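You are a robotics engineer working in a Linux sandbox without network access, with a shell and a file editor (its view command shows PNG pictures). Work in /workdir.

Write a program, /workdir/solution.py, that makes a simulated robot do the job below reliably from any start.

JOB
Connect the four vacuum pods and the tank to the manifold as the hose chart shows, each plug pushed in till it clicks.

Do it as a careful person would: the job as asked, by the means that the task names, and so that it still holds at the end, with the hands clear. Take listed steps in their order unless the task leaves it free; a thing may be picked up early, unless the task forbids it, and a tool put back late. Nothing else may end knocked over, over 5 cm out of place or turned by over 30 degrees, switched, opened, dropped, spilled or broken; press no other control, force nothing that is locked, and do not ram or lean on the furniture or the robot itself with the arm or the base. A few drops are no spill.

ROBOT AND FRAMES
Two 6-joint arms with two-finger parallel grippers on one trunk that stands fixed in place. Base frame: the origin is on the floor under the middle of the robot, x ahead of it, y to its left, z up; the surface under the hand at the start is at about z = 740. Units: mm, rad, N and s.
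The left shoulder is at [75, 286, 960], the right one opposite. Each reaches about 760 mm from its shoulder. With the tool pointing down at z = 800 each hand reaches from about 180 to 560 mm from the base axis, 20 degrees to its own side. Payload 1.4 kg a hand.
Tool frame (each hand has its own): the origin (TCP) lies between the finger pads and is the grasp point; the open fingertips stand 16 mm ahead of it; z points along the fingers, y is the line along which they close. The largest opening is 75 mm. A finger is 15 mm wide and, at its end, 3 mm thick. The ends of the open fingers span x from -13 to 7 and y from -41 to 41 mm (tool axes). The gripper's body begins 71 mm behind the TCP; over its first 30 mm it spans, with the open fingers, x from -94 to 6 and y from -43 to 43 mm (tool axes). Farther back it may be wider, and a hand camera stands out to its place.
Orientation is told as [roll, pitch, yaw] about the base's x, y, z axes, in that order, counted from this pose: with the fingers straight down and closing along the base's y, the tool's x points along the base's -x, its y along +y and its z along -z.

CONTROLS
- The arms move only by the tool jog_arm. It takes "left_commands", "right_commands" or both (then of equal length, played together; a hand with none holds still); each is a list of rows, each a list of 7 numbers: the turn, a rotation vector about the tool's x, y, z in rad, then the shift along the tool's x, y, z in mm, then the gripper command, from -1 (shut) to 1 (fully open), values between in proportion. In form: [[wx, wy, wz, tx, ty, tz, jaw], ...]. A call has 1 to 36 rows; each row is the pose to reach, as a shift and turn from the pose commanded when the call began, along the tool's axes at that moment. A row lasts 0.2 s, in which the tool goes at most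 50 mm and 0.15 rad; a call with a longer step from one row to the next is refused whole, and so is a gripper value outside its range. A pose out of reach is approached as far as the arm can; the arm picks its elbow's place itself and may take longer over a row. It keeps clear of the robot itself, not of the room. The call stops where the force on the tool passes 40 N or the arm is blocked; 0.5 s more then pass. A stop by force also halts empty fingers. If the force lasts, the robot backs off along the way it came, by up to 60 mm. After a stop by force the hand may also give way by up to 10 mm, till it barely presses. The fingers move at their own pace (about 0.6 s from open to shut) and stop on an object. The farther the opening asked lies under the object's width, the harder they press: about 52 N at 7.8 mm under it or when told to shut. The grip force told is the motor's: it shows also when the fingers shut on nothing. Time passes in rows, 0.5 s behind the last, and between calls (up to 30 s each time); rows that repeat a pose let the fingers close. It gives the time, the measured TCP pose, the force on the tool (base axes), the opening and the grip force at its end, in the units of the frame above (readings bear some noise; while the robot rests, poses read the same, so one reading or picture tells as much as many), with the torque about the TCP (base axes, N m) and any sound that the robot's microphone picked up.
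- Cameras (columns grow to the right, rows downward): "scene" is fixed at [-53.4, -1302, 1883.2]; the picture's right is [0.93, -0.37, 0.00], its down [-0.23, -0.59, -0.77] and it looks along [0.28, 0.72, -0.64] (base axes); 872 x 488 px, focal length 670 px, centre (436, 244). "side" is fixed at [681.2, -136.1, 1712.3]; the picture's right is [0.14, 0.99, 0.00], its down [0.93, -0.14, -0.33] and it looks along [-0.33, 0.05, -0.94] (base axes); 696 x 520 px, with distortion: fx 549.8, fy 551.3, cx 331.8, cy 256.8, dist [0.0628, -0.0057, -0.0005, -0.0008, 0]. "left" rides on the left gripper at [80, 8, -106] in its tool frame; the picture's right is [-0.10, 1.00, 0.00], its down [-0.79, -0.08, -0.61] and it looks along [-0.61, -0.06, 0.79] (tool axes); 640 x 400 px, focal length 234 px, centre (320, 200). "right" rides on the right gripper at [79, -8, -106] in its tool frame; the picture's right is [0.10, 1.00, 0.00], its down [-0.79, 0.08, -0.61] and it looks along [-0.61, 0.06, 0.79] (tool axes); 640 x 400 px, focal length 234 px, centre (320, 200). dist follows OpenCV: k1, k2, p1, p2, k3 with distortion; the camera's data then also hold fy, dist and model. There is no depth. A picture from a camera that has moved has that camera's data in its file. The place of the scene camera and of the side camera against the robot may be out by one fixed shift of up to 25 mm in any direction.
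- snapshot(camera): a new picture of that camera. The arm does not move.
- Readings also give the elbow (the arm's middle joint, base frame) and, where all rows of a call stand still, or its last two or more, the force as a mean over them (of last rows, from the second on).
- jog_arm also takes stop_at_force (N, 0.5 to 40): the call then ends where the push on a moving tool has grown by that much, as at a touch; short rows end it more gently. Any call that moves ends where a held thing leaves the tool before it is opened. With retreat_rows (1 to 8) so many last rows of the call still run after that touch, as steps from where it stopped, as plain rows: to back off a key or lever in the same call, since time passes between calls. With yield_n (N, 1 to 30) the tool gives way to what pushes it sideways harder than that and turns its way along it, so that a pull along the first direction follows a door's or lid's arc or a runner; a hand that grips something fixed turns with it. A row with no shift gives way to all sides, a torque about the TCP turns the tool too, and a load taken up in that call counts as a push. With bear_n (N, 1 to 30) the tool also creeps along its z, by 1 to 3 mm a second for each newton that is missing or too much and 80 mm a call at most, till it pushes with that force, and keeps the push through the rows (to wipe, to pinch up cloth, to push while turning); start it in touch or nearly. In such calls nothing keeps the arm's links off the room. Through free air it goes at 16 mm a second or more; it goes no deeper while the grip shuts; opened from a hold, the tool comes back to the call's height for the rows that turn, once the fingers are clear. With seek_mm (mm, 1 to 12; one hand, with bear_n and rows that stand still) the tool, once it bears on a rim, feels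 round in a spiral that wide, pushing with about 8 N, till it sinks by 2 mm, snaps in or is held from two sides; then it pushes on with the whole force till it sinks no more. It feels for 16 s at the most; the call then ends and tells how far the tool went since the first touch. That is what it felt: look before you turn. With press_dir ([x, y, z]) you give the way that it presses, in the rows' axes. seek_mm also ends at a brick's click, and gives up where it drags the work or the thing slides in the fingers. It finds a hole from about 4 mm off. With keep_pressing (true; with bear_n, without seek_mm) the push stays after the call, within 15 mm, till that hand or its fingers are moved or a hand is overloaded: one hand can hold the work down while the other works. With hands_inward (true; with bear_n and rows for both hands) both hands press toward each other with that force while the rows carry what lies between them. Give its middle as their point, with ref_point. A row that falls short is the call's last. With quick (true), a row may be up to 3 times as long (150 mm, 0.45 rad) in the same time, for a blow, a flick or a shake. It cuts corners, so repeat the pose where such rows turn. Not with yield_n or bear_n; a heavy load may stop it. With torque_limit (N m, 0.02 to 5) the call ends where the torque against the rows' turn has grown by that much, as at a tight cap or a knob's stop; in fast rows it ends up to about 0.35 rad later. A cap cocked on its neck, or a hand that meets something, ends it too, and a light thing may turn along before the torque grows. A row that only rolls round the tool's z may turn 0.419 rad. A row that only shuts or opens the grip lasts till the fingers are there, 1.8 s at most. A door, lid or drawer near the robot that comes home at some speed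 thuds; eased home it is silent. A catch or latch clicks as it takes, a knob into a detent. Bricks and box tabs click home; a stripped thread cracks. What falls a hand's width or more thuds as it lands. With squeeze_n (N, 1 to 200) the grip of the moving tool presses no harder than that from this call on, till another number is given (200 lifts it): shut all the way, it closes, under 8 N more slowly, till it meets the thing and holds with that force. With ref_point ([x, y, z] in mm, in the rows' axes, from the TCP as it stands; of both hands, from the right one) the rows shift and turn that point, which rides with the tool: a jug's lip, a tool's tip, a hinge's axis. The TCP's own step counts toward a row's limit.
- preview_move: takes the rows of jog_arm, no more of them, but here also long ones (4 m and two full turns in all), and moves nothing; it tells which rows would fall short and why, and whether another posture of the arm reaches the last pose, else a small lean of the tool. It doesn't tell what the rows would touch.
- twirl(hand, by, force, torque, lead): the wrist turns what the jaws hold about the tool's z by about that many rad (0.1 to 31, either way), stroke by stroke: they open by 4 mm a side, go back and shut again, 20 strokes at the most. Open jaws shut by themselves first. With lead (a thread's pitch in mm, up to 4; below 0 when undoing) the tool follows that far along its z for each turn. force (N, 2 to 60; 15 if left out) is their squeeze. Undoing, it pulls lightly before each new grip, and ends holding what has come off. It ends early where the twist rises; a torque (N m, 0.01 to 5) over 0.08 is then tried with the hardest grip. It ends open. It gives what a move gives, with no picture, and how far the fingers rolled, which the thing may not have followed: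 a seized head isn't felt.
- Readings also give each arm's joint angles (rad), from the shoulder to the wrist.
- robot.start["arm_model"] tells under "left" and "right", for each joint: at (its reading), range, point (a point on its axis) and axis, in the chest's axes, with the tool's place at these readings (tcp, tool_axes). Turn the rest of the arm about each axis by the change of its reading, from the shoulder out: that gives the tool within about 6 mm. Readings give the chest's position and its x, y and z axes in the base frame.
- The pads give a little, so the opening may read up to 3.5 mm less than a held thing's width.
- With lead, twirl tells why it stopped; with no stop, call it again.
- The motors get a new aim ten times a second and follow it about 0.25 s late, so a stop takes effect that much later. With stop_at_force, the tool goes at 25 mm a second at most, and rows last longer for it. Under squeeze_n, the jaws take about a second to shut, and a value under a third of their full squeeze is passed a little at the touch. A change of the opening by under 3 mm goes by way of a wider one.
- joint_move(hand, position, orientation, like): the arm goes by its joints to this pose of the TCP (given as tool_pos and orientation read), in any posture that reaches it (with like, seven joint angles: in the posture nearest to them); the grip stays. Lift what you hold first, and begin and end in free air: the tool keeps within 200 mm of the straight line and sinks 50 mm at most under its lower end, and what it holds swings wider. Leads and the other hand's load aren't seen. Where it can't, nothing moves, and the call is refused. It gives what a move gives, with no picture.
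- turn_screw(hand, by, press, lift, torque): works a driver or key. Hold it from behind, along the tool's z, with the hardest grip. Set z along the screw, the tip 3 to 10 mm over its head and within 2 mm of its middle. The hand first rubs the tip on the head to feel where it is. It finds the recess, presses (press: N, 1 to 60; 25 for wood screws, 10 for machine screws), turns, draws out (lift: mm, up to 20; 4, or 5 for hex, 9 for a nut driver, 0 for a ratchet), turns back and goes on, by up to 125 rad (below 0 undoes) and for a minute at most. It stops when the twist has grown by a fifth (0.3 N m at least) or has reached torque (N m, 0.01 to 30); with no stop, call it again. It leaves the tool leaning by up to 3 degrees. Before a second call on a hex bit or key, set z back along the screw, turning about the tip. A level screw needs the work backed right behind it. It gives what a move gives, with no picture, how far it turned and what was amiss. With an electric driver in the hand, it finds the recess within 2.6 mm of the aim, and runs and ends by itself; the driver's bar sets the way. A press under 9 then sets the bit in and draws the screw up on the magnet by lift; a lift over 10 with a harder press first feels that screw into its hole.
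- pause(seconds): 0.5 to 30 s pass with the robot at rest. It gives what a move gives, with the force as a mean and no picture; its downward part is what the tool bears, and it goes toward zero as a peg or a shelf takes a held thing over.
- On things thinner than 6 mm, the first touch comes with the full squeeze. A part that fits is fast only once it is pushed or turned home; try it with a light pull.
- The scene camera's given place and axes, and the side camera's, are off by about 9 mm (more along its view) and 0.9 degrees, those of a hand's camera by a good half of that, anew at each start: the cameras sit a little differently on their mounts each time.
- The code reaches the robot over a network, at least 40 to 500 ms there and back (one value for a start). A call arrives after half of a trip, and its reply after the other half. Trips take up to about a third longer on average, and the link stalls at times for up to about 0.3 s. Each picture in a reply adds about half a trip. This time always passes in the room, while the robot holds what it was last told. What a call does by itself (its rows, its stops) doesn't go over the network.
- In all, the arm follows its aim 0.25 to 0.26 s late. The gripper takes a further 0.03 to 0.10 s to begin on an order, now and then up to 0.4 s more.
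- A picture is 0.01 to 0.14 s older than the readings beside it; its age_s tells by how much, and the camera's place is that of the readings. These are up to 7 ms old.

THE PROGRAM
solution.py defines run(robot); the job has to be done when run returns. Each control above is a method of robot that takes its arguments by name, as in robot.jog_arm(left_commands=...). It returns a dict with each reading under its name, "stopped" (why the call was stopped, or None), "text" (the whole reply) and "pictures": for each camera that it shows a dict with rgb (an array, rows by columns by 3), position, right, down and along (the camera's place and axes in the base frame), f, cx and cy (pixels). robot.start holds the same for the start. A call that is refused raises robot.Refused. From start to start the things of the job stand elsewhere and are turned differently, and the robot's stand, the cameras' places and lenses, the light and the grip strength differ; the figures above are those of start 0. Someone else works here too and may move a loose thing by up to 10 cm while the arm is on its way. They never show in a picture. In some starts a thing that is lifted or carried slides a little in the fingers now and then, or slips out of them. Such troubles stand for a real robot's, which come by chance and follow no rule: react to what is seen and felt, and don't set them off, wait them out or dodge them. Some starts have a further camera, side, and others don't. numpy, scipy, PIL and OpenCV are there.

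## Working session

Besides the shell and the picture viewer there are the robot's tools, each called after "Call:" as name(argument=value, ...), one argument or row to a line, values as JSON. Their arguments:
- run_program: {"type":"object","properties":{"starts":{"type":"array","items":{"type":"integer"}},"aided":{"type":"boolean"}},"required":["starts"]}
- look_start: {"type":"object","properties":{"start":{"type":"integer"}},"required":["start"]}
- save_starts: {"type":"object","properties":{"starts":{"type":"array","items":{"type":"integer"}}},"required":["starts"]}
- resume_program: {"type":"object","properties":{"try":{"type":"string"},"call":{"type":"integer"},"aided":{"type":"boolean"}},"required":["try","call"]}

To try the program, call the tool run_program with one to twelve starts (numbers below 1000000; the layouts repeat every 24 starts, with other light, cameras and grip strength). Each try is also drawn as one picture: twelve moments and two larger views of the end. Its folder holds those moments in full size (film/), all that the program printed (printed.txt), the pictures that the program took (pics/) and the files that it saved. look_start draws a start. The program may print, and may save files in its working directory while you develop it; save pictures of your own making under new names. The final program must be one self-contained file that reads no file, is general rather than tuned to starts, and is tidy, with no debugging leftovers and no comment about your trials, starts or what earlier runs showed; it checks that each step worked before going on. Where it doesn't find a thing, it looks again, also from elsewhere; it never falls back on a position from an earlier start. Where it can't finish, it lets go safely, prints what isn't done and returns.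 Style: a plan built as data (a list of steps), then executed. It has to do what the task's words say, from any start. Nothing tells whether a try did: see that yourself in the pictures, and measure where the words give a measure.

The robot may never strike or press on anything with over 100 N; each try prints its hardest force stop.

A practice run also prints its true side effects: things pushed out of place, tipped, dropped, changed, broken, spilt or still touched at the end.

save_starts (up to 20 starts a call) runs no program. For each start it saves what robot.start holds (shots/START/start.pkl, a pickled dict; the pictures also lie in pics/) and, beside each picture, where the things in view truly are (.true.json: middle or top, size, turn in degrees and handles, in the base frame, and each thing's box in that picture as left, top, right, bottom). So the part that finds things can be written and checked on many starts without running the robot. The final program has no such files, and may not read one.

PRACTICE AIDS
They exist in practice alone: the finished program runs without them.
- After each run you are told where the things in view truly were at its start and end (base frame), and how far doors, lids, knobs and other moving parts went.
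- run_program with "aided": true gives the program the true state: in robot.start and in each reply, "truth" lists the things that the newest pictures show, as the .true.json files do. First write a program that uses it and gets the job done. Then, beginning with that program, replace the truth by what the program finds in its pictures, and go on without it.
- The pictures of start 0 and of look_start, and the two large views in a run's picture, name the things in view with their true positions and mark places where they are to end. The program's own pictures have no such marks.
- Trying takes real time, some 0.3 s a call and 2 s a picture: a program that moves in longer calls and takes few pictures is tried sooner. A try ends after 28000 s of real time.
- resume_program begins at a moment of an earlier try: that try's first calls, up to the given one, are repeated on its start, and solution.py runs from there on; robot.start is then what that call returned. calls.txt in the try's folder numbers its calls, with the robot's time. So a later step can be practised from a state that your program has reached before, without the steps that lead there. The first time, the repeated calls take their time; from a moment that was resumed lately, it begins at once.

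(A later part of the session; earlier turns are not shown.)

Call:
run_program(
  starts=[0,2,3,4,5,6],
  aided=true,
)

```text
start 0: the program ran to its end; ended at 125 s after 89 calls; force stops 1, the hardest at 40 N; side effects: vh green plug b is still touched; picture: runs/019_start0/film.png
truly, at the start (base frame, mm): red hose middle [384.0, -190.0, 746.0]; red hose plug middle [330.0, 63.0, 748.0], turned -66.0 degrees; red hose plug middle [397.0, -451.0, 747.0], turned 107.0 degrees; yellow hose middle [265.0, -76.0, 744.0]; yellow hose plug middle [246.0, 185.0, 747.0], turned 17.0 degrees; yellow hose plug middle [285.0, -337.0, 747.0], turned 152.0 degrees; green hose middle [449.0, -162.0, 746.0]; green hose plug middle [486.0, 97.0, 747.0], turned 95.0 degrees; green hose plug middle [439.0, -422.0, 747.0], turned 82.0 degrees; blue hose middle [414.0, -31.0, 744.0]; blue hose plug middle [370.0, 227.0, 747.0], turned 100.0 degrees; blue hose plug middle [489.0, -280.0, 747.0], turned 139.0 degrees; black hose middle [387.0, 11.0, 746.0]; black hose plug middle [474.0, 256.0, 747.0], turned 45.0 degrees; black hose plug middle [330.0, -241.0, 747.0], turned 156.0 degrees; hose chart middle [765.0, -195.0, 873.0], turned -85.0 degrees
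truly, at the end (base frame, mm): red hose middle [384.0, -190.0, 745.0]; red hose plug middle [336.0, 65.0, 748.0], turned -70.0 degrees; red hose plug middle [397.0, -451.0, 747.0], turned 135.0 degrees; yellow hose middle [265.0, -76.0, 744.0]; yellow hose plug middle [246.0, 185.0, 747.0], turned 17.0 degrees; yellow hose plug middle [285.0, -337.0, 747.0], turned 152.0 degrees; green hose middle [407.0, -189.0, 763.0]; green hose plug middle [474.0, 48.0, 748.0], turned -105.0 degrees; green hose plug middle [497.0, -371.0, 790.0], turned 0.0 degrees; blue hose middle [414.0, -31.0, 744.0]; blue hose plug middle [370.0, 227.0, 747.0], turned 96.0 degrees; blue hose plug middle [489.0, -280.0, 747.0], turned 139.0 degrees; black hose middle [386.0, 11.0, 745.0]; black hose plug middle [474.0, 256.0, 747.0], turned -2.0 degrees; black hose plug middle [324.0, -241.0, 747.0], turned 158.0 degrees; fitting pack middle [780.0, -470.0, 760.0], turned -88.0 degrees

start 2: the program ran to its end; ended at 162 s after 97 calls; force stops 1, the hardest at 40 N; side effects: vh blue plug a is still touched; picture: runs/019_start2/film.png
truly, at the start (base frame, mm): red hose middle [382.0, 19.0, 744.0]; red hose plug middle [384.0, 281.0, 747.0], turned 92.0 degrees; red hose plug middle [380.0, -243.0, 747.0], turned 84.0 degrees; yellow hose middle [301.0, -34.0, 744.0]; yellow hose plug middle [268.0, 226.0, 747.0], turned -4.0 degrees; yellow hose plug middle [333.0, -293.0, 747.0], turned 116.0 degrees; green hose middle [454.0, 45.0, 746.0]; green hose plug middle [443.0, 306.0, 747.0], turned 108.0 degrees; green hose plug middle [452.0, -217.0, 747.0], turned 77.0 degrees; blue hose middle [434.0, 123.0, 744.0]; blue hose plug middle [412.0, 383.0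, 747.0], turned 59.0 degrees; blue hose plug middle [484.0, -133.0, 747.0], turned 68.0 degrees; black hose middle [329.0, 87.0, 744.0]; black hose plug middle [325.0, 349.0, 747.0], turned 103.0 degrees; black hose plug middle [345.0, -174.0, 747.0], turned 92.0 degrees
truly, at the end (base frame, mm): red hose middle [382.0, 19.0, 744.0]; red hose plug middle [384.0, 281.0, 747.0], turned 91.0 degrees; red hose plug middle [380.0, -243.0, 747.0], turned 88.0 degrees; yellow hose middle [301.0, -34.0, 744.0]; yellow hose plug middle [268.0, 226.0, 747.0], turned -4.0 degrees; yellow hose plug middle [333.0, -293.0, 747.0], turned 116.0 degrees; green hose middle [440.0, 48.0, 746.0]; green hose plug middle [410.0, 308.0, 747.0], turned 121.0 degrees; green hose plug middle [453.0, -213.0, 747.0], turned 112.0 degrees; blue hose middle [421.0, 116.0, 760.0]; blue hose plug middle [497.0, 290.0, 794.0], turned -176.0 degrees; blue hose plug middle [505.0, -116.0, 747.0], turned -170.0 degrees; black hose middle [329.0, 87.0, 744.0]; black hose plug middle [325.0, 349.0, 747.0], turned 103.0 degrees; black hose plug middle [345.0, -174.0, 747.0], turned 92.0 degrees; filter pack middle [780.0, 420.0, 760.0], turned -92.0 degrees

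start 3: the program ran to its end; ended at 162 s after 89 calls; force stops 2, the hardest at 40 N; side effects: vh yellow plug a on the floor; vh yellow plug b on the floor; vh red plug a is still touched; picture: runs/019_start3/film.png
truly, at the start (base frame, mm): red hose middle [305.0, -66.0, 744.0]; red hose plug middle [292.0, 196.0, 747.0], turned 98.0 degrees; red hose plug middle [318.0, -327.0, 747.0], turned 85.0 degrees; yellow hose middle [242.0, -136.0, 744.0]; yellow hose plug middle [184.0, 120.0, 747.0], turned 26.0 degrees; yellow hose plug middle [299.0, -391.0, 747.0], turned 160.0 degrees; green hose middle [378.0, -47.0, 744.0]; green hose plug middle [393.0, 214.0, 747.0], turned 90.0 degrees; green hose plug middle [368.0, -309.0, 747.0], turned 97.0 degrees; blue hose middle [361.0, 156.0, 745.0]; blue hose plug middle [338.0, 417.0, 747.0], turned 103.0 degrees; blue hose plug middle [396.0, -103.0, 748.0], turned -78.0 degrees; black hose middle [323.0, 152.0, 744.0]; black hose plug middle [302.0, 413.0, 747.0], turned 134.0 degrees; black hose plug middle [343.0, -109.0, 747.0], turned 65.0 degrees; hose chart middle [647.0, 43.0, 873.0], turned -85.0 degrees
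truly, at the end (base frame, mm): red hose middle [166.0, -61.0, 762.0]; red hose plug middle [328.0, 84.0, 775.0], turned -142.0 degrees; red hose plug middle [148.0, -299.0, 748.0], turned -169.0 degrees; yellow hose middle [103.0, -351.0, 4.0]; yellow hose plug middle [163.0, -568.0, 7.0], turned -156.0 degrees; green hose middle [376.0, -47.0, 744.0]; green hose plug middle [393.0, 214.0, 747.0], turned 104.0 degrees; green hose plug middle [368.0, -309.0, 747.0], turned 89.0 degrees; blue hose middle [296.0, 105.0, 744.0]; blue hose plug middle [335.0, 354.0, 747.0], turned 134.0 degrees; blue hose plug middle [389.0, -107.0, 748.0], turned -30.0 degrees; black hose middle [276.0, 134.0, 744.0]; black hose plug middle [305.0, 393.0, 747.0], turned 108.0 degrees; black hose plug middle [299.0, -122.0, 747.0], turned 125.0 degrees; hose chart middle [647.0, 43.0, 873.0], turned -85.0 degrees

start 4: the program ran to its end; ended at 156 s after 89 calls; force stops 3, the hardest at 40 N; side effects: vh red plug a is still touched; picture: runs/019_start4/film.png
truly, at the start (base frame, mm): red hose middle [395.0, -195.0, 744.0]; red hose plug middle [395.0, 67.0, 747.0], turned 88.0 degrees; red hose plug middle [392.0, -456.0, 747.0], turned 85.0 degrees; yellow hose middle [237.0, -223.0, 744.0]; yellow hose plug middle [250.0, 38.0, 747.0], turned 10.0 degrees; yellow hose plug middle [225.0, -484.0, 747.0], turned 145.0 degrees; green hose middle [427.0, -72.0, 744.0]; green hose plug middle [426.0, 190.0, 747.0], turned 127.0 degrees; green hose plug middle [428.0, -333.0, 747.0], turned 63.0 degrees; blue hose middle [359.0, -73.0, 744.0]; blue hose plug middle [362.0, 188.0, 747.0], turned 94.0 degrees; blue hose plug middle [329.0, -332.0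, 747.0], turned 83.0 degrees; black hose middle [274.0, 2.0, 744.0]; black hose plug middle [256.0, 263.0, 747.0], turned 132.0 degrees; black hose plug middle [292.0, -259.0, 747.0], turned 66.0 degrees; hose chart middle [701.0, -158.0, 873.0], turned -80.0 degrees
truly, at the end (base frame, mm): red hose middle [320.0, -175.0, 775.0]; red hose plug middle [398.0, 2.0, 796.0], turned -155.0 degrees; red hose plug middle [388.0, -412.0, 747.0], turned -147.0 degrees; yellow hose middle [237.0, -223.0, 744.0]; yellow hose plug middle [250.0, 38.0, 747.0], turned 10.0 degrees; yellow hose plug middle [225.0, -484.0, 747.0], turned 145.0 degrees; green hose middle [434.0, -74.0, 744.0]; green hose plug middle [428.0, 188.0, 747.0], turned 108.0 degrees; green hose plug middle [428.0, -335.0, 747.0], turned 104.0 degrees; blue hose middle [357.0, -74.0, 744.0]; blue hose plug middle [362.0, 187.0, 747.0], turned 73.0 degrees; blue hose plug middle [328.0, -334.0, 748.0], turned 82.0 degrees; black hose middle [263.0, 0.0, 744.0]; black hose plug middle [256.0, 261.0, 747.0], turned 179.0 degrees; black hose plug middle [291.0, -258.0, 747.0], turned -150.0 degrees; hose chart middle [701.0, -158.0, 873.0], turned -80.0 degrees

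start 5: the program ran to its end; ended at 133 s after 95 calls; force stops 6, the hardest at 57 N; side effects: vh red plug b is still touched; picture: runs/019_start5/film.png
truly, at the start (base frame, mm): red hose middle [396.0, -44.0, 747.0]; red hose plug middle [379.0, 216.0, 749.0], turned -169.0 degrees; red hose plug middle [384.0, -305.0, 748.0], turned -8.0 degrees; yellow hose middle [440.0, -182.0, 745.0]; yellow hose plug middle [493.0, 75.0, 748.0], turned -103.0 degrees; yellow hose plug middle [383.0, -437.0, 747.0], turned 73.0 degrees; green hose middle [475.0, -49.0, 744.0]; green hose plug middle [478.0, 212.0, 747.0], turned 99.0 degrees; green hose plug middle [472.0, -311.0, 747.0], turned 64.0 degrees; blue hose middle [405.0, 99.0, 744.0]; blue hose plug middle [382.0, 359.0, 747.0], turned 76.0 degrees; blue hose plug middle [426.0, -162.0, 747.0], turned 98.0 degrees; black hose middle [383.0, 113.0, 746.0]; black hose plug middle [432.0, 370.0, 747.0], turned -60.0 degrees; black hose plug middle [340.0, -145.0, 747.0], turned 148.0 degrees
truly, at the end (base frame, mm): red hose middle [295.0, -10.0, 767.0]; red hose plug middle [357.0, 224.0, 747.0], turned 153.0 degrees; red hose plug middle [394.0, -177.0, 787.0], turned 92.0 degrees; yellow hose middle [439.0, -183.0, 745.0]; yellow hose plug middle [493.0, 73.0, 748.0], turned -102.0 degrees; yellow hose plug middle [382.0, -439.0, 747.0], turned -129.0 degrees; green hose middle [477.0, -53.0, 744.0]; green hose plug middle [478.0, 209.0, 747.0], turned 95.0 degrees; green hose plug middle [469.0, -314.0, 747.0], turned 70.0 degrees; blue hose middle [405.0, 99.0, 744.0]; blue hose plug middle [382.0, 360.0, 747.0], turned 92.0 degrees; blue hose plug middle [424.0,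 -162.0, 747.0], turned 95.0 degrees; black hose middle [378.0, 114.0, 746.0]; black hose plug middle [432.0, 370.0, 747.0], turned -33.0 degrees; black hose plug middle [311.0, -139.0, 747.0], turned 86.0 degrees; hose chart middle [740.0, -19.0, 873.0], turned -85.0 degrees

start 6: the program ran to its end; ended at 124 s after 78 calls; force stops 6, the hardest at 46 N; side effects: vh black plug b is still touched; picture: runs/019_start6/film.png
truly, at the start (base frame, mm): red hose middle [357.0, -127.0, 744.0]; red hose plug middle [360.0, 134.0, 747.0], turned 91.0 degrees; red hose plug middle [357.0, -389.0, 747.0], turned 85.0 degrees; yellow hose middle [257.0, -12.0, 744.0]; yellow hose plug middle [258.0, 250.0, 747.0], turned 13.0 degrees; yellow hose plug middle [256.0, -274.0, 747.0], turned 147.0 degrees; green hose middle [480.0, -16.0, 744.0]; green hose plug middle [492.0, 245.0, 747.0], turned 97.0 degrees; green hose plug middle [475.0, -278.0, 747.0], turned 79.0 degrees; blue hose middle [451.0, 71.0, 744.0]; blue hose plug middle [489.0, 330.0, 747.0], turned 68.0 degrees; blue hose plug middle [413.0, -188.0, 747.0], turned 102.0 degrees; black hose middle [385.0, 45.0, 744.0]; black hose plug middle [391.0, 306.0, 747.0], turned 94.0 degrees; black hose plug middle [400.0, -216.0, 747.0], turned 93.0 degrees; hose chart middle [721.0, -113.0, 873.0], turned -82.0 degrees
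truly, at the end (base frame, mm): red hose middle [357.0, -128.0, 744.0]; red hose plug middle [360.0, 134.0, 747.0], turned 90.0 degrees; red hose plug middle [357.0, -389.0, 747.0], turned 86.0 degrees; yellow hose middle [257.0, -12.0, 744.0]; yellow hose plug middle [258.0, 250.0, 747.0], turned 13.0 degrees; yellow hose plug middle [256.0, -274.0, 747.0], turned 147.0 degrees; green hose middle [480.0, -16.0, 744.0]; green hose plug middle [492.0, 245.0, 747.0], turned 97.0 degrees; green hose plug middle [475.0, -278.0, 747.0], turned 79.0 degrees; blue hose middle [451.0, 74.0, 744.0]; blue hose plug middle [489.0, 333.0, 747.0], turned 77.0 degrees; blue hose plug middle [414.0, -185.0, 747.0], turned 95.0 degrees; black hose middle [380.0, -244.0, 757.0]; black hose plug middle [381.0, 9.0, 747.0], turned 22.0 degrees; black hose plug middle [497.0, -426.0, 791.0], turned 162.0 degrees; fitting pack middle [780.0, -420.0, 760.0], turned -88.0 degrees
```

```bash
cd /workdir; for s in 0 2; do echo == $s; sed -n '/EXP/,$p' runs/019_start$s/log.txt | sed 's/\[ */[/g; s/  */ /g' | cut -c1-420; done
```

```text
== 0
22 31 EXP POD 4 right green [5.6 0.0 12.2] yaw -180.0 pitch 36.2 fit 0.71
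27 40 START rel [0.0 0.0 0.3] 89 pose [500.9 -370.8 783.9] [-1.6 -35.3 3.2] F [-7.6 0.1 5.4] T [-1.0 -18.0 9.0] tau [0.4 1.2 -1.3 -0.9 -0.1 0.1] off [0.8 6.8 -1.9 -3.0 8.4 0.2] 
29 42 old 8 rel [3.0 0.0 0.3] 89 pose [505.7 -370.4 785.6] [-1.8 -36.2 3.6] F [-8.4 0.0 2.7] T [8.0 20.0 4.0] tau [0.6 -0.5 -2.7 -1.7 -0.1 -0.0] off [1.4 -1.9 -8.6 -137.8 -6.6 1.4] 
31 44 old 14 rel [3.0 0.0 0.3] 89 pose [507.7 -370.4 786.7] [-1.8 -36.6 3.7] F [-23.9 2.5 4.3] T [-11.0 -44.0 9.0] tau [0.5 -1.8 -7.8 -4.3 -0.1 -0.0] off [3.2 -6.4 -15.3 -244.3 -18.2 0.6] 
33 46 old 18 rel [3.0 0.0 0.3] 89 pose [508.7 -370.2 787.4] [-1.8 -36.8 3.8] F [-21.8 -1.0 4.0] T [8.0 -8.0 10.0] tau [1.9 -1.9 -7.2 -4.2 -0.5 0.0] off [4.0 -9.1 -19.6 -317.5 -25.7 1.1] 
35 48 old 22 rel [3.0 0.0 0.3] 89 pose [504.7 -370.4 785.4] [-1.7 -35.8 3.6] F [-3.1 0.2 0.2] T [-6.0 -2.0 -3.0] tau [0.2 -0.4 -1.1 -0.6 -0.1 -0.0] off [6.2 -12.1 -25.8 -409.2 -37.5 1.6] stopped (right hand): the arm was blocked (hand on something outside); the commanded pose is now the measured one
37 50 old 26 rel [3.0 0.0 0.3] 89 pose [505.3 -370.0 785.6] [-1.8 -35.8 3.7] F [-16.4 -0.9 1.4] T [16.0 -44.0 12.0] tau [1.4 -1.8 -5.5 -3.0 -0.3 0.0] off [5.5 -15.3 -31.0 -482.5 -48.8 0.3] 
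38 51 resync rel [3.0 0.0 0.3] 89 pose [505.3 -370.0 785.6] [-1.8 -35.8 3.7] F [-15.1 0.1 1.3] T [16.0 -44.0 13.0] tau [0.9 -1.6 -5.1 -2.7 -0.1 -0.0] off [5.5 -15.3 -30.9 -482.5 -48.8 0.3] 
38 51 RESULT gap 14.20
40 54 resync rel [-46.0 8.0 -21.7] 80 pose [453.3 -364.0 759.2] [0.9 -26.1 2.0] F [0.0 0.5 5.7] T [-9.0 -10.0 -10.0] tau [-0.1 2.3 1.4 0.5 0.0 -0.1] off [8.8 0.8 -67.9 -108.0 2.3 3.4] 
40 54 resync right [-1.2 28.2 17.6 45.7 2.7 -7.3]
41 55 MISS [('right', array([488.9, -364.5, 779.3, 0.0, 0.6, 0.0]), array([-18.8, 2.0, -10.7]))]
41 55 resync right [1.6 13.2 20.8 -44.6 4.2 -7.4]
43 58 START rel [0.0 -2.0 1.3] 90 pose [500.6 -373.4 784.8] [-1.8 -35.7 3.3] F [-5.8 1.0 2.0] T [-2.0 -6.0 -3.0] tau [0.0 -0.1 -1.7 -1.0 0.0 -0.1] off [2.8 24.4 13.7 -30.3 9.2 -7.7] 
44 63 bear+yield rel [-3.0 0.0 6.3] 76 pose [504.9 -369.0 789.4] [-0.5 -23.0 2.8] F [-24.8 -0.5 3.8] T [6.0 -62.0 12.0] tau [1.8 -1.9 -7.6 -5.0 -0.5 0.1] off [-21.7 -84.6 320.6 -448.7 -27.6 -13.1] 
44 63 TEXT ["right joints allow a turn about the tool's z of: [2.269, -1.92]"]
45 64 resync rel [-3.0 0.0 6.3] 76 pose [504.9 -369.0 789.4] [-0.5 -23.0 2.8] F [-24.8 -1.3 4.5] T [7.0 -60.0 13.0] tau [2.2 -1.6 -7.4 -5.0 -0.6 0.1] off [-21.7 -84.6 320.6 -448.7 -27.6 -13.1] 
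45 64 RESULT gap 14.20
47 67 resync rel [-81.0 9.0 -13.7] 62 pose [422.4 -364.0 765.8] [2.5 -7.7 0.7] F [1.0 1.0 1.1] T [7.0 -10.0 1.0] tau [-0.4 0.6 0.6 0.3 0.3 -0.0] off [20.7 9.7 -106.5 -174.8 -4.6 0.8] 
50 71 START rel [0.0 -2.0 1.3] 89 pose [500.3 -372.9 785.8] [-2.0 -35.4 3.2] F [-7.0 1.7 1.1] T [-5.0 -9.0 -2.0] tau [-0.2 -0.7 -2.4 -1.4 0.1 -0.1] off [-7.1 9.9 -3.6 11.7 12.9 -17.1] 
52 74 true 8 rel [0.0 0.0 3.3] 88 pose [505.0 -370.5 791.3] [-2.1 -35.6 3.5] F [-12.9 -0.1 -9.2] T [-4.0 4.0 7.0] tau [0.9 -6.1 -7.7 -3.8 -0.4 0.1] off [-7.3 -4.4 -22.3 -206.4 -15.6 -20.9] 
54 76 true 14 rel [-1.0 0.0 4.3] 88 pose [501.4 -370.8 790.1] [-1.9 -34.4 3.3] F [-0.8 0.3 -3.4] T [-6.0 -1.0 -4.0] tau [-0.0 -1.6 -1.3 -0.5 -0.1 -0.0] off [0.2 -18.9 -45.4 -381.0 -35.5 -20.0] stopped (right hand): the arm was blocked; the commanded pose is now the measured one
56 78 true 18 rel [-1.0 0.0 7.3] 87 pose [503.2 -369.9 793.1] [-1.9 -33.8 3.4] F [-14.9 2.3 -1.4] T [-1.0 -4.0 -2.0] tau [0.0 -3.1 -6.2 -3.5 -0.0 -0.1] off [0.2 -28.8 -43.0 -510.5 -51.7 -21.6] 
58 80 true 22 rel [0.0 0.0 9.3] 86 pose [505.4 -369.6 795.7] [-1.9 -33.6 3.5] F [-24.4 0.7 -2.6] T [3.0 1.0 0.0] tau [1.4 -5.1 -10.1 -5.7 -0.5 -0.1] off [2.4 -38.8 -46.2 -627.5 -64.8 -21.4] 
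60 81 true 26 rel [-1.0 1.0 9.3] 85 pose [501.5 -369.5 793.7] [-1.8 -31.3 3.2] F [-2.5 0.1 -0.8] T [-3.0 11.0 -1.0] tau [0.1 -0.9 -1.3 -0.7 -0.1 -0.0] off [4.1 -59.0 -37.9 -783.1 -87.3 -23.1] stopped (right hand): the arm was blocked; the commanded pose is now the measured one
61 82 resync rel [-1.0 1.0 9.3] 85 pose [501.2 -369.5 793.5] [-1.8 -31.3 3.2] F [-2.6 0.0 -1.0] T [-3.0 -11.0 3.0] tau [0.2 -0.7 -1.2 -0.6 -0.1 0.0] off [4.2 -58.6 -39.6 -781.9 -87.2 -23.0] 
61 82 RESULT gap 14.20
63 84 resync rel [-11.0 3.0 2.3] 83 pose [490.0 -369.1 784.9] [-1.2 -28.9 2.7] F [-5.8 0.2 2.1] T [-4.0 -13.0 -10.0] tau [0.4 0.0 -1.6 -1.0 -0.2 -0.1] off [3.0 -8.7 -11.0 -23.1 -1.2 -0.4] 
63 84 resync right [5.2 0.0 -19.6 -103.7 -17.0 -8.4]
64 86 resync right [1.8 -1.8 -12.6 -86.0 -29.3 -11.0]
65 87 resync right [1.9 -0.9 -16.5 -45.4 -26.2 -8.3]
66 88 START rel [0.0 0.0 0.3] 90 pose [500.5 -371.8 784.3] [-1.7 -36.3 3.5] F [-8.3 1.8 3.2] T [-3.0 -9.0 4.0] tau [-0.2 -0.0 -2.4 -1.4 0.1 -0.0] off [3.5 9.0 -26.2 -34.6 -13.7 3.6] 
67 90 STOPPED stopped in row 8 (right hand): the arm was blocked; the commanded pose is now the measured one [array([501.5, -361.3, 786.5, 0.0, 0.6, -0.0])]
67 90 wiggle rel [3.0 0.0 2.3] 85 pose [506.5 -369.4 789.3] [-2.9 -36.7 4.5] F [-3.7 -1.6 -8.9] T [2.0 5.0 -2.0] tau [1.0 -4.5 -4.0 -1.8 -0.4 0.0] off [0.0 0.0 0.0 0.0 0.0 0.0] stopped in row 8 (right hand): the arm was blocked; the commanded pose is now the measured one
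68 91 resync rel [3.0 0.0 2.3] 84 pose [504.7 -369.7 787.9] [-2.9 -36.2 4.4] F [-4.7 -1.1 -7.3] T [6.0 -8.0 2.0] tau [0.8 -3.8 -3.8 -1.7 -0.3 0.0] off [0.5 -1.7 0.6 -7.7 -2.1 0.9] 
68 91 RESULT gap 14.20
72 95 resync rel [-39.0 4.0 -23.7] 88 pose [454.0 -368.1 754.5] [-0.8 -26.2 2.2] F [6.8 -0.6 9.9] T [0.0 -23.0 4.0] tau [-0.3 5.4 5.4 2.5 0.2 0.1] off [10.3 -18.9 -46.5 52.8 5.7 0.1] 
72 95 resync right [-3.3 67.3 67.7 247.5 19.6 7.8]
73 97 MISS [('right', array([482.6, -364.6, 776.6, 0.0, 0.5, 0.0]), array([-45.5, 7.5, -17.4]))]
73 97 resync right [-4.9 24.9 54.6 -122.0 6.5 -0.8]
74 98 resync right [-7.1 15.4 46.0 -82.0 -1.3 -0.8]
75 99 resync right [-5.6 15.7 47.3 -49.7 -5.9 6.1]
76 100 START rel [0.0 0.0 0.3] 90 pose [500.9 -371.3 783.1] [-1.3 -30.0 2.6] F [-6.5 0.7 1.2] T [-2.0 -13.0 0.0] tau [0.2 -0.5 -2.1 -1.3 -0.0 -0.0] off [-4.8 26.7 33.6 -31.3 9.1 5.3] 
77 108 seek rel [-3.0 2.0 9.3] 80 pose [502.1 -367.7 790.3] [-1.7 -20.3 1.9] F [-19.5 1.5 10.6] T [-6.0 -52.0 9.0] tau [0.6 1.7 -4.0 -3.7 -0.2 0.0] off [-31.2 -55.3 265.6 -344.4 -44.8 -16.2] 
77 108 TEXT ["right joints allow a turn about the tool's z of: [2.269, -1.92]", 'the right tool went since the first touch: [-1.1, 1.7, 7.9]']
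78 110 resync rel [-3.0 2.0 9.3] 80 pose [502.0 -367.7 790.2] [-1.7 -20.3 1.8] F [-18.7 0.7 10.9] T [-6.0 -49.0 10.0] tau [0.9 2.0 -3.6 -3.5 -0.3 0.1] off [-31.2 -55.2 265.0 -343.8 -45.6 -18.1] 
78 110 RESULT gap 14.10
80 112 resync rel [-56.0 11.0 4.3] 69 pose [448.0 -362.4 784.6] [0.8 -8.8 0.8] F [0.5 0.0 -2.7] T [4.0 -7.0 -5.0] tau [0.0 -0.9 -0.3 0.2 0.1 -0.1] off [9.9 9.0 -25.1 -190.3 7.6 2.1] 
84 117 START rel [-1.0 0.0 0.3] 90 pose [500.6 -370.9 783.6] [-1.3 -29.8 3.2] F [-5.6 1.1 2.1] T [4.0 -2.0 3.0] tau [-0.1 -0.1 -1.6 -1.1 0.1 -0.1] off [1.6 -1.0 -18.3 19.9 5.6 2.4] 
85 121 bear rel [-6.0 0.0 5.3] 77 pose [497.2 -369.8 786.1] [-0.4 -17.2 2.5] F [1.5 -1.8 6.9] T [8.0 -16.0 -1.0] tau [0.7 3.4 2.5 0.8 -0.2 0.1] off [-13.3 -119.0 264.3 -362.4 -32.6 -3.5] stopped in row 18 (right hand): the force on the tool passed its limit at 40 N (the readings are from after the stop); the commanded pose is now the m
85 121 TEXT ["right joints allow a turn about the tool's z of: [2.269, -1.92]", 'stopped in row 18 (right hand): the force on the tool passed its limit at 40 N (the readings are from after the stop); the commanded pose is now the measured one']
86 122 resync rel [-6.0 0.0 5.3] 77 pose [496.9 -370.0 786.1] [-0.4 -17.2 2.5] F [0.7 -0.9 5.4] T [9.0 -9.0 0.0] tau [0.3 2.5 1.7 0.4 -0.0 0.0] off [-12.7 -118.1 262.7 -361.7 -32.4 -2.9] 
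86 122 RESULT gap 14.10
88 124 resync rel [-1.0 -1.0 14.3] 79 pose [503.0 -372.2 797.3] [-0.9 -19.1 2.6] F [-0.9 -0.3 -4.0] T [-3.0 -6.0 5.0] tau [0.1 -1.8 -1.3 -0.3 -0.1 0.1] off [2.5 25.4 0.5 7.8 -0.1 2.1] 
89 125 MISS [('right', array([484.6, -364.1, 796.4, 0.0, 0.3, -0.0]), array([12.5, -1.8, 3.7]))]
== 2
22 37 EXP POD 2 left blue [3.7 0.0 10.0] yaw -180.0 pitch 36.1 fit 0.83
27 47 START rel [0.0 0.0 0.3] 89 pose [497.4 289.4 791.7] [0.4 -37.7 0.3] F [-8.9 0.6 5.4] T [-7.0 -8.0 0.0] tau [0.2 0.8 -1.9 -1.2 -0.0 -0.0] off [0.9 5.4 1.4 -5.0 -1.6 -9.1] 
29 50 old 8 rel [3.0 0.0 0.3] 89 pose [502.4 289.6 794.1] [0.7 -38.5 0.1] F [-15.5 0.4 1.5] T [-7.0 1.0 0.0] tau [0.0 -1.9 -5.7 -3.2 0.0 -0.0] off [-1.0 -3.2 -1.1 -145.1 2.0 -8.3] 
31 53 old 14 rel [6.0 0.0 0.3] 90 pose [506.3 290.6 795.3] [0.8 -39.3 0.0] F [-15.2 0.3 0.4] T [-10.0 12.0 1.0] tau [-0.0 -2.4 -6.0 -3.3 0.1 -0.0] off [0.5 -10.8 -6.8 -241.5 8.2 -5.5] 
33 55 old 18 rel [6.0 0.0 0.3] 90 pose [507.4 289.8 796.3] [1.0 -39.6 -0.2] F [-15.1 0.3 0.5] T [-12.0 30.0 2.0] tau [-0.0 -2.6 -6.1 -3.5 0.1 -0.1] off [-3.3 -12.6 -12.5 -311.8 7.8 -6.2] 
35 58 old 22 rel [6.0 0.0 0.3] 90 pose [509.0 290.5 797.6] [1.0 -39.9 -0.1] F [-26.4 2.1 -3.8] T [-11.0 -25.0 2.0] tau [0.7 -5.7 -11.2 -5.8 -0.2 0.0] off [-2.1 -14.7 -15.8 -383.9 12.0 -6.1] 
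36 59 STOPPED stopped in row 1 (left hand): the arm was blocked (hand on something outside); the commanded pose is now the measured one [array([483.1, 313.0, 782.4, 0.0, 0.6, 0.0])]
36 59 old 26 rel [6.0 0.0 0.3] 90 pose [504.4 290.6 794.6] [0.6 -39.0 0.4] F [-1.5 -0.8 -4.5] T [8.0 -10.0 5.0] tau [-0.3 -2.1 -1.8 -0.7 0.1 -0.0] off [0.0 0.0 0.0 0.0 0.0 0.0] stopped in row 1 (left hand): the arm was blocked (hand on something outside); the commanded pose is now the measured one
37 60 resync rel [6.0 0.0 0.3] 90 pose [503.2 290.7 793.5] [0.6 -38.7 0.4] F [-3.9 0.2 -4.0] T [1.0 -29.0 8.0] tau [0.1 -2.1 -2.4 -1.0 -0.1 -0.1] off [0.2 -1.1 -1.0 -2.9 0.3 0.1] 
37 60 RESULT gap 14.20
42 66 resync rel [-78.0 17.0 -24.7] 91 pose [445.3 291.1 765.0] [0.8 -25.8 0.4] F [3.4 -0.9 16.2] T [7.0 39.0 1.0] tau [-0.3 6.2 4.8 1.5 0.0 -0.0] off [0.1 3.2 -19.0 35.1 -7.1 -4.4] 
42 66 resync left [-3.8 77.5 60.4 146.3 2.8 -0.5]
43 68 MISS [('left', array([495.5, 293.3, 781.3, 0.0, 0.5, 0.0]), array([-36.4, 4.6, -19.1]))]
43 68 resync left [-0.9 24.1 38.9 -55.5 -7.0 11.0]
44 70 resync left [-4.4 27.6 43.1 -86.5 -11.0 -8.7]
45 71 resync left [-5.2 26.6 42.5 -46.8 2.0 -13.5]
46 73 resync left [-5.2 25.7 42.2 -44.5 -8.7 -9.1]
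47 74 START rel [1.0 1.0 0.3] 90 pose [496.2 290.9 792.7] [0.0 -42.5 0.2] F [-7.3 -0.5 2.9] T [4.0 -9.0 7.0] tau [-0.2 0.1 -2.0 -1.0 0.0 -0.0] off [-2.8 35.1 29.7 -24.4 -8.3 -8.8] 
48 80 bear+yield rel [3.0 0.0 4.3] 79 pose [506.0 291.4 797.1] [0.0 -31.8 0.9] F [-14.1 -0.1 1.1] T [-4.0 6.0 13.0] tau [-0.0 -1.9 -5.2 -3.2 0.0 -0.1] off [-0.1 -37.4 294.8 -404.0 -8.6 -20.2] 
48 80 TEXT ["left joints allow a turn about the tool's z of: [2.094, -2.094]"]
49 81 resync rel [3.0 0.0 4.3] 79 pose [506.0 291.4 797.1] [0.0 -31.8 0.9] F [-13.8 0.0 0.1] T [2.0 -21.0 15.0] tau [0.0 -2.0 -5.1 -2.9 -0.1 -0.1] off [-0.1 -37.4 294.8 -403.9 -8.6 -20.2] 
49 81 RESULT gap 14.20
54 87 resync rel [-82.0 17.0 -24.7] 90 pose [445.7 291.9 764.4] [-0.1 -19.6 1.1] F [3.9 -0.8 5.8] T [0.0 -14.0 0.0] tau [-0.3 3.0 3.1 1.3 0.1 -0.0] off [3.6 -10.9 -49.2 104.8 -2.0 -3.1] 
54 87 resync left [-3.5 37.9 38.1 131.1 11.5 -4.0]
55 89 MISS [('left', array([500.0, 293.9, 782.2, 0.0, 0.5, 0.0]), array([-27.8, 2.2, -11.7]))]
55 89 resync left [-3.6 26.1 34.4 -59.3 8.9 9.2]
56 91 resync left [-0.3 28.7 29.2 -56.1 1.6 -7.2]
57 92 resync left [-3.9 25.9 34.3 -50.8 11.2 -14.5]
58 94 START rel [0.0 0.0 0.3] 90 pose [496.3 289.6 793.0] [0.3 -40.9 0.3] F [-7.0 0.1 1.5] T [-7.0 -6.0 6.0] tau [0.0 -0.5 -2.3 -1.2 0.0 -0.1] off [-3.6 35.1 35.1 -55.0 8.0 -7.7] 
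60 96 true 8 rel [3.0 0.0 0.3] 89 pose [502.6 290.7 797.1] [0.6 -41.4 0.2] F [-17.5 1.0 -8.8] T [-3.0 5.0 -1.0] tau [0.3 -6.6 -9.6 -4.8 -0.1 0.0] off [-5.4 14.5 17.1 -256.0 15.9 -5.9] 
62 99 true 14 rel [3.0 0.0 1.3] 89 pose [506.3 292.0 800.4] [0.8 -41.7 0.2] F [-24.6 0.2 -17.5] T [-4.0 13.0 -4.0] tau [-0.2 -11.5 -15.0 -7.5 0.1 0.0] off [-6.1 1.8 1.0 -408.8 20.3 -6.1] 
63 100 STOPPED stopped in row 1 (left hand): the arm was blocked; the commanded pose is now the measured one [array([482.9, 313.6, 783.7, 0.0, 0.6, 0.0])]
63 100 true 18 rel [6.0 0.0 1.3] 89 pose [504.1 291.2 796.2] [0.5 -40.5 0.5] F [-1.7 0.0 -10.1] T [3.0 -6.0 5.0] tau [0.0 -4.5 -3.6 -1.5 -0.0 -0.0] off [0.0 0.0 0.0 0.0 0.0 0.0] stopped in row 1 (left hand): the arm was blocked; the commanded pose is now the measured one
64 102 resync rel [6.0 0.0 1.3] 89 pose [503.1 291.2 795.0] [0.5 -40.1 0.5] F [-1.5 -0.7 -10.2] T [2.0 -4.0 4.0] tau [-0.3 -4.5 -3.5 -1.5 0.1 -0.1] off [0.0 -2.3 2.0 -6.7 0.2 -0.1] 
64 102 RESULT gap 14.20
70 109 resync rel [-88.0 18.0 -24.7] 90 pose [443.6 289.8 758.7] [0.3 -27.8 0.2] F [9.5 -0.4 18.4] T [0.0 -39.0 8.0] tau [0.0 9.0 8.7 3.9 -0.1 -0.1] off [-0.7 -5.6 -38.5 152.7 -1.6 0.2] 
70 109 resync left [0.3 112.5 109.1 394.9 -6.0 -9.0]
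71 111 MISS [('left', array([503.8, 290.9, 774.8, 0.0, 0.5, 0.0]), array([-73.2, 14.2, -25.8]))]
71 111 resync left [2.9 2.4 50.7 -207.2 -61.3 27.6]
72 113 MISS [('left', array([513.6, 287.2, 773.7, 0.0, 0.5, 0.0]), array([-51.2, 3.4, -18.2]))]
72 113 resync left [8.5 -14.2 30.1 -232.7 -58.9 27.3]
73 114 MISS [('left', array([476.5, 306.5, 776.2, 0.0, 0.6, 0.0]), array([1.7, -16.7, -17.1]))]
73 114 resync left [-1.7 -76.8 24.8 22.3 15.4 -34.4]
74 116 resync left [-2.6 -41.7 -4.0 94.8 68.2 -45.2]
75 117 START rel [-1.0 -9.0 2.3] 91 pose [497.7 283.9 794.0] [-2.7 -39.1 1.1] F [-16.7 -2.1 1.8] T [-12.0 -3.0 -5.0] tau [-1.2 -2.0 -6.1 -3.3 0.6 -0.1] off [-1.9 -31.1 -4.5 24.9 49.7 -42.1] 
76 120 STOPPED stopped in row 7 (left hand): the arm was blocked; the commanded pose is now the measured one [array([476.0, 307.9, 786.8, 0.1, 0.6, -0.0])]
76 120 wiggle rel [-1.0 -5.0 7.3] 91 pose [497.0 286.1 799.0] [-2.9 -38.9 1.6] F [-7.5 1.1 1.4] T [-6.0 -9.0 0.0] tau [0.4 -0.5 -2.5 -1.4 -0.1 0.0] off [0.0 0.0 0.0 0.0 0.0 0.0] stopped in row 7 (left hand): the arm was blocked; the commanded pose is now the measured one
77 121 resync rel [-1.0 -5.0 6.3] 91 pose [496.0 285.2 797.2] [-3.0 -38.4 1.5] F [-9.6 0.3 2.7] T [-6.0 -7.0 4.0] tau [0.0 -0.4 -2.9 -1.7 0.0 -0.1] off [-1.5 -4.8 3.9 -8.0 1.7 0.1] 
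77 121 RESULT gap 14.30
79 124 resync rel [-88.0 18.0 -24.7] 90 pose [453.0 286.1 774.8] [-2.7 -29.3 1.5] F [2.6 -0.5 -0.5] T [-5.0 -9.0 -4.0] tau [-0.2 0.4 1.1 0.7 0.1 -0.0] off [0.9 0.3 -40.7 -118.6 1.3 -4.3] 
79 124 resync left [-2.5 4.8 13.2 65.4 12.6 -0.8]
80 126 MISS [('left', array([513.8, 287.5, 790.1, 0.0, 0.5, 0.0]), array([-33.6, 7.1, -5.2]))]
80 126 resync left [0.5 15.4 4.6 -77.2 -7.3 19.2]
81 127 resync left [-3.5 -11.8 21.4 -70.3 16.0 -12.6]
82 128 resync left [-6.8 -11.9 14.8 -25.6 45.0 -17.4]
83 130 resync left [-7.8 -11.9 8.2 16.1 42.9 -16.5]
84 131 START rel [0.0 1.0 2.3] 91 pose [497.5 292.9 793.8] [0.2 -38.9 0.3] F [-11.6 -2.3 -2.4] T [-3.0 -5.0 4.0] tau [-1.1 -2.9 -5.2 -2.7 0.4 -0.1] off [-7.1 -2.7 6.2 3.3 43.8 -14.6] 
85 143 seek rel [0.0 0.0 5.3] 78 pose [500.4 290.7 793.2] [0.3 -25.5 0.9] F [2.0 -0.2 -2.2] T [4.0 7.0 3.0] tau [-0.0 -0.7 0.1 0.3 -0.0 -0.0] off [-11.5 -112.8 305.6 -420.4 40.6 -31.9] stopped in row 3 (left hand): it sank and bears again, or is held from two sides; the commanded pose is now the measured one
85 143 TEXT ["left joints allow a turn about the tool's z of: [2.094, -2.094]", 'the left tool went since the first touch: [1.6, -0.8, 3.8]', 'stopped in row 3 (left hand): it sank and bears again, or is held from two sides; the commanded pose is now the measured one']
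86 145 resync rel [0.0 0.0 5.3] 78 pose [499.9 290.6 793.0] [0.3 -25.4 0.9] F [-0.8 -0.8 -1.1] T [-3.0 10.0 1.0] tau [-0.3 -0.7 -0.7 -0.4 0.2 -0.1] off [-11.7 -112.8 305.4 -422.1 40.6 -32.1] 
86 145 RESULT gap 14.20
88 147 resync rel [0.0 0.0 4.3] 78 pose [498.5 288.3 791.1] [0.1 -25.4 0.7] F [3.4 0.9 4.5] T [-4.0 -1.0 3.0] tau [0.5 2.5 2.5 1.1 -0.1 -0.0] off [-3.8 0.0 -9.3 9.5 4.1 0.2] 
88 147 resync left [5.8 30.8 31.4 109.1 -14.8 -0.7]
91 152 resync left [4.6 9.4 27.9 48.0 -5.6 -7.4]
92 153 START rel [0.0 0.0 0.3] 89 pose [496.7 288.8 790.6] [0.3 -36.9 0.3] F [-7.6 0.6 3.3] T [-3.0 -9.0 9.0] tau [0.3 0.2 -2.0 -1.2 -0.1 -0.1] off [7.4 21.3 22.1 35.0 -9.8 -4.3] 
93 156 bear rel [0.0 0.0 4.3] 78 pose [499.6 290.1 790.4] [0.6 -25.3 0.8] F [2.4 0.0 7.8] T [2.0 1.0 1.0] tau [0.0 3.7 3.0 1.0 -0.1 0.0] off [11.0 -77.6 285.2 -331.4 -10.7 -12.4] stopped in row 14 (left hand): the force on the tool passed its limit at 40 N (the readings are from after the stop); the commanded pose is now the me
93 156 TEXT ["left joints allow a turn about the tool's z of: [2.094, -2.094]", 'stopped in row 14 (left hand): the force on the tool passed its limit at 40 N (the readings are from after the stop); the commanded pose is now the measured one']
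94 158 resync rel [0.0 0.0 4.3] 78 pose [499.2 290.2 790.6] [0.6 -25.3 0.8] F [1.5 -0.9 7.8] T [-3.0 1.0 2.0] tau [-0.4 3.5 2.7 0.8 0.1 -0.1] off [11.2 -75.9 283.2 -331.2 -10.7 -12.2] 
94 158 RESULT gap 14.20
96 161 resync rel [1.0 0.0 5.3] 78 pose [502.8 287.8 798.5] [0.4 -26.7 0.6] F [2.6 0.6 -25.7] T [6.0 2.0 -2.0] tau [0.3 -10.5 -6.1 -1.2 -0.1 0.1] off [-4.1 20.2 -4.1 8.1 3.0 0.4] 
96 161 resync left [3.5 -131.0 -76.3 -117.8 -9.4 6.3]
97 162 MISS [('left', array([466.5, 310.2, 788.8, 0.1, 0.4, 0.0]), array([11.9, 0.7, 12.8]))]
```

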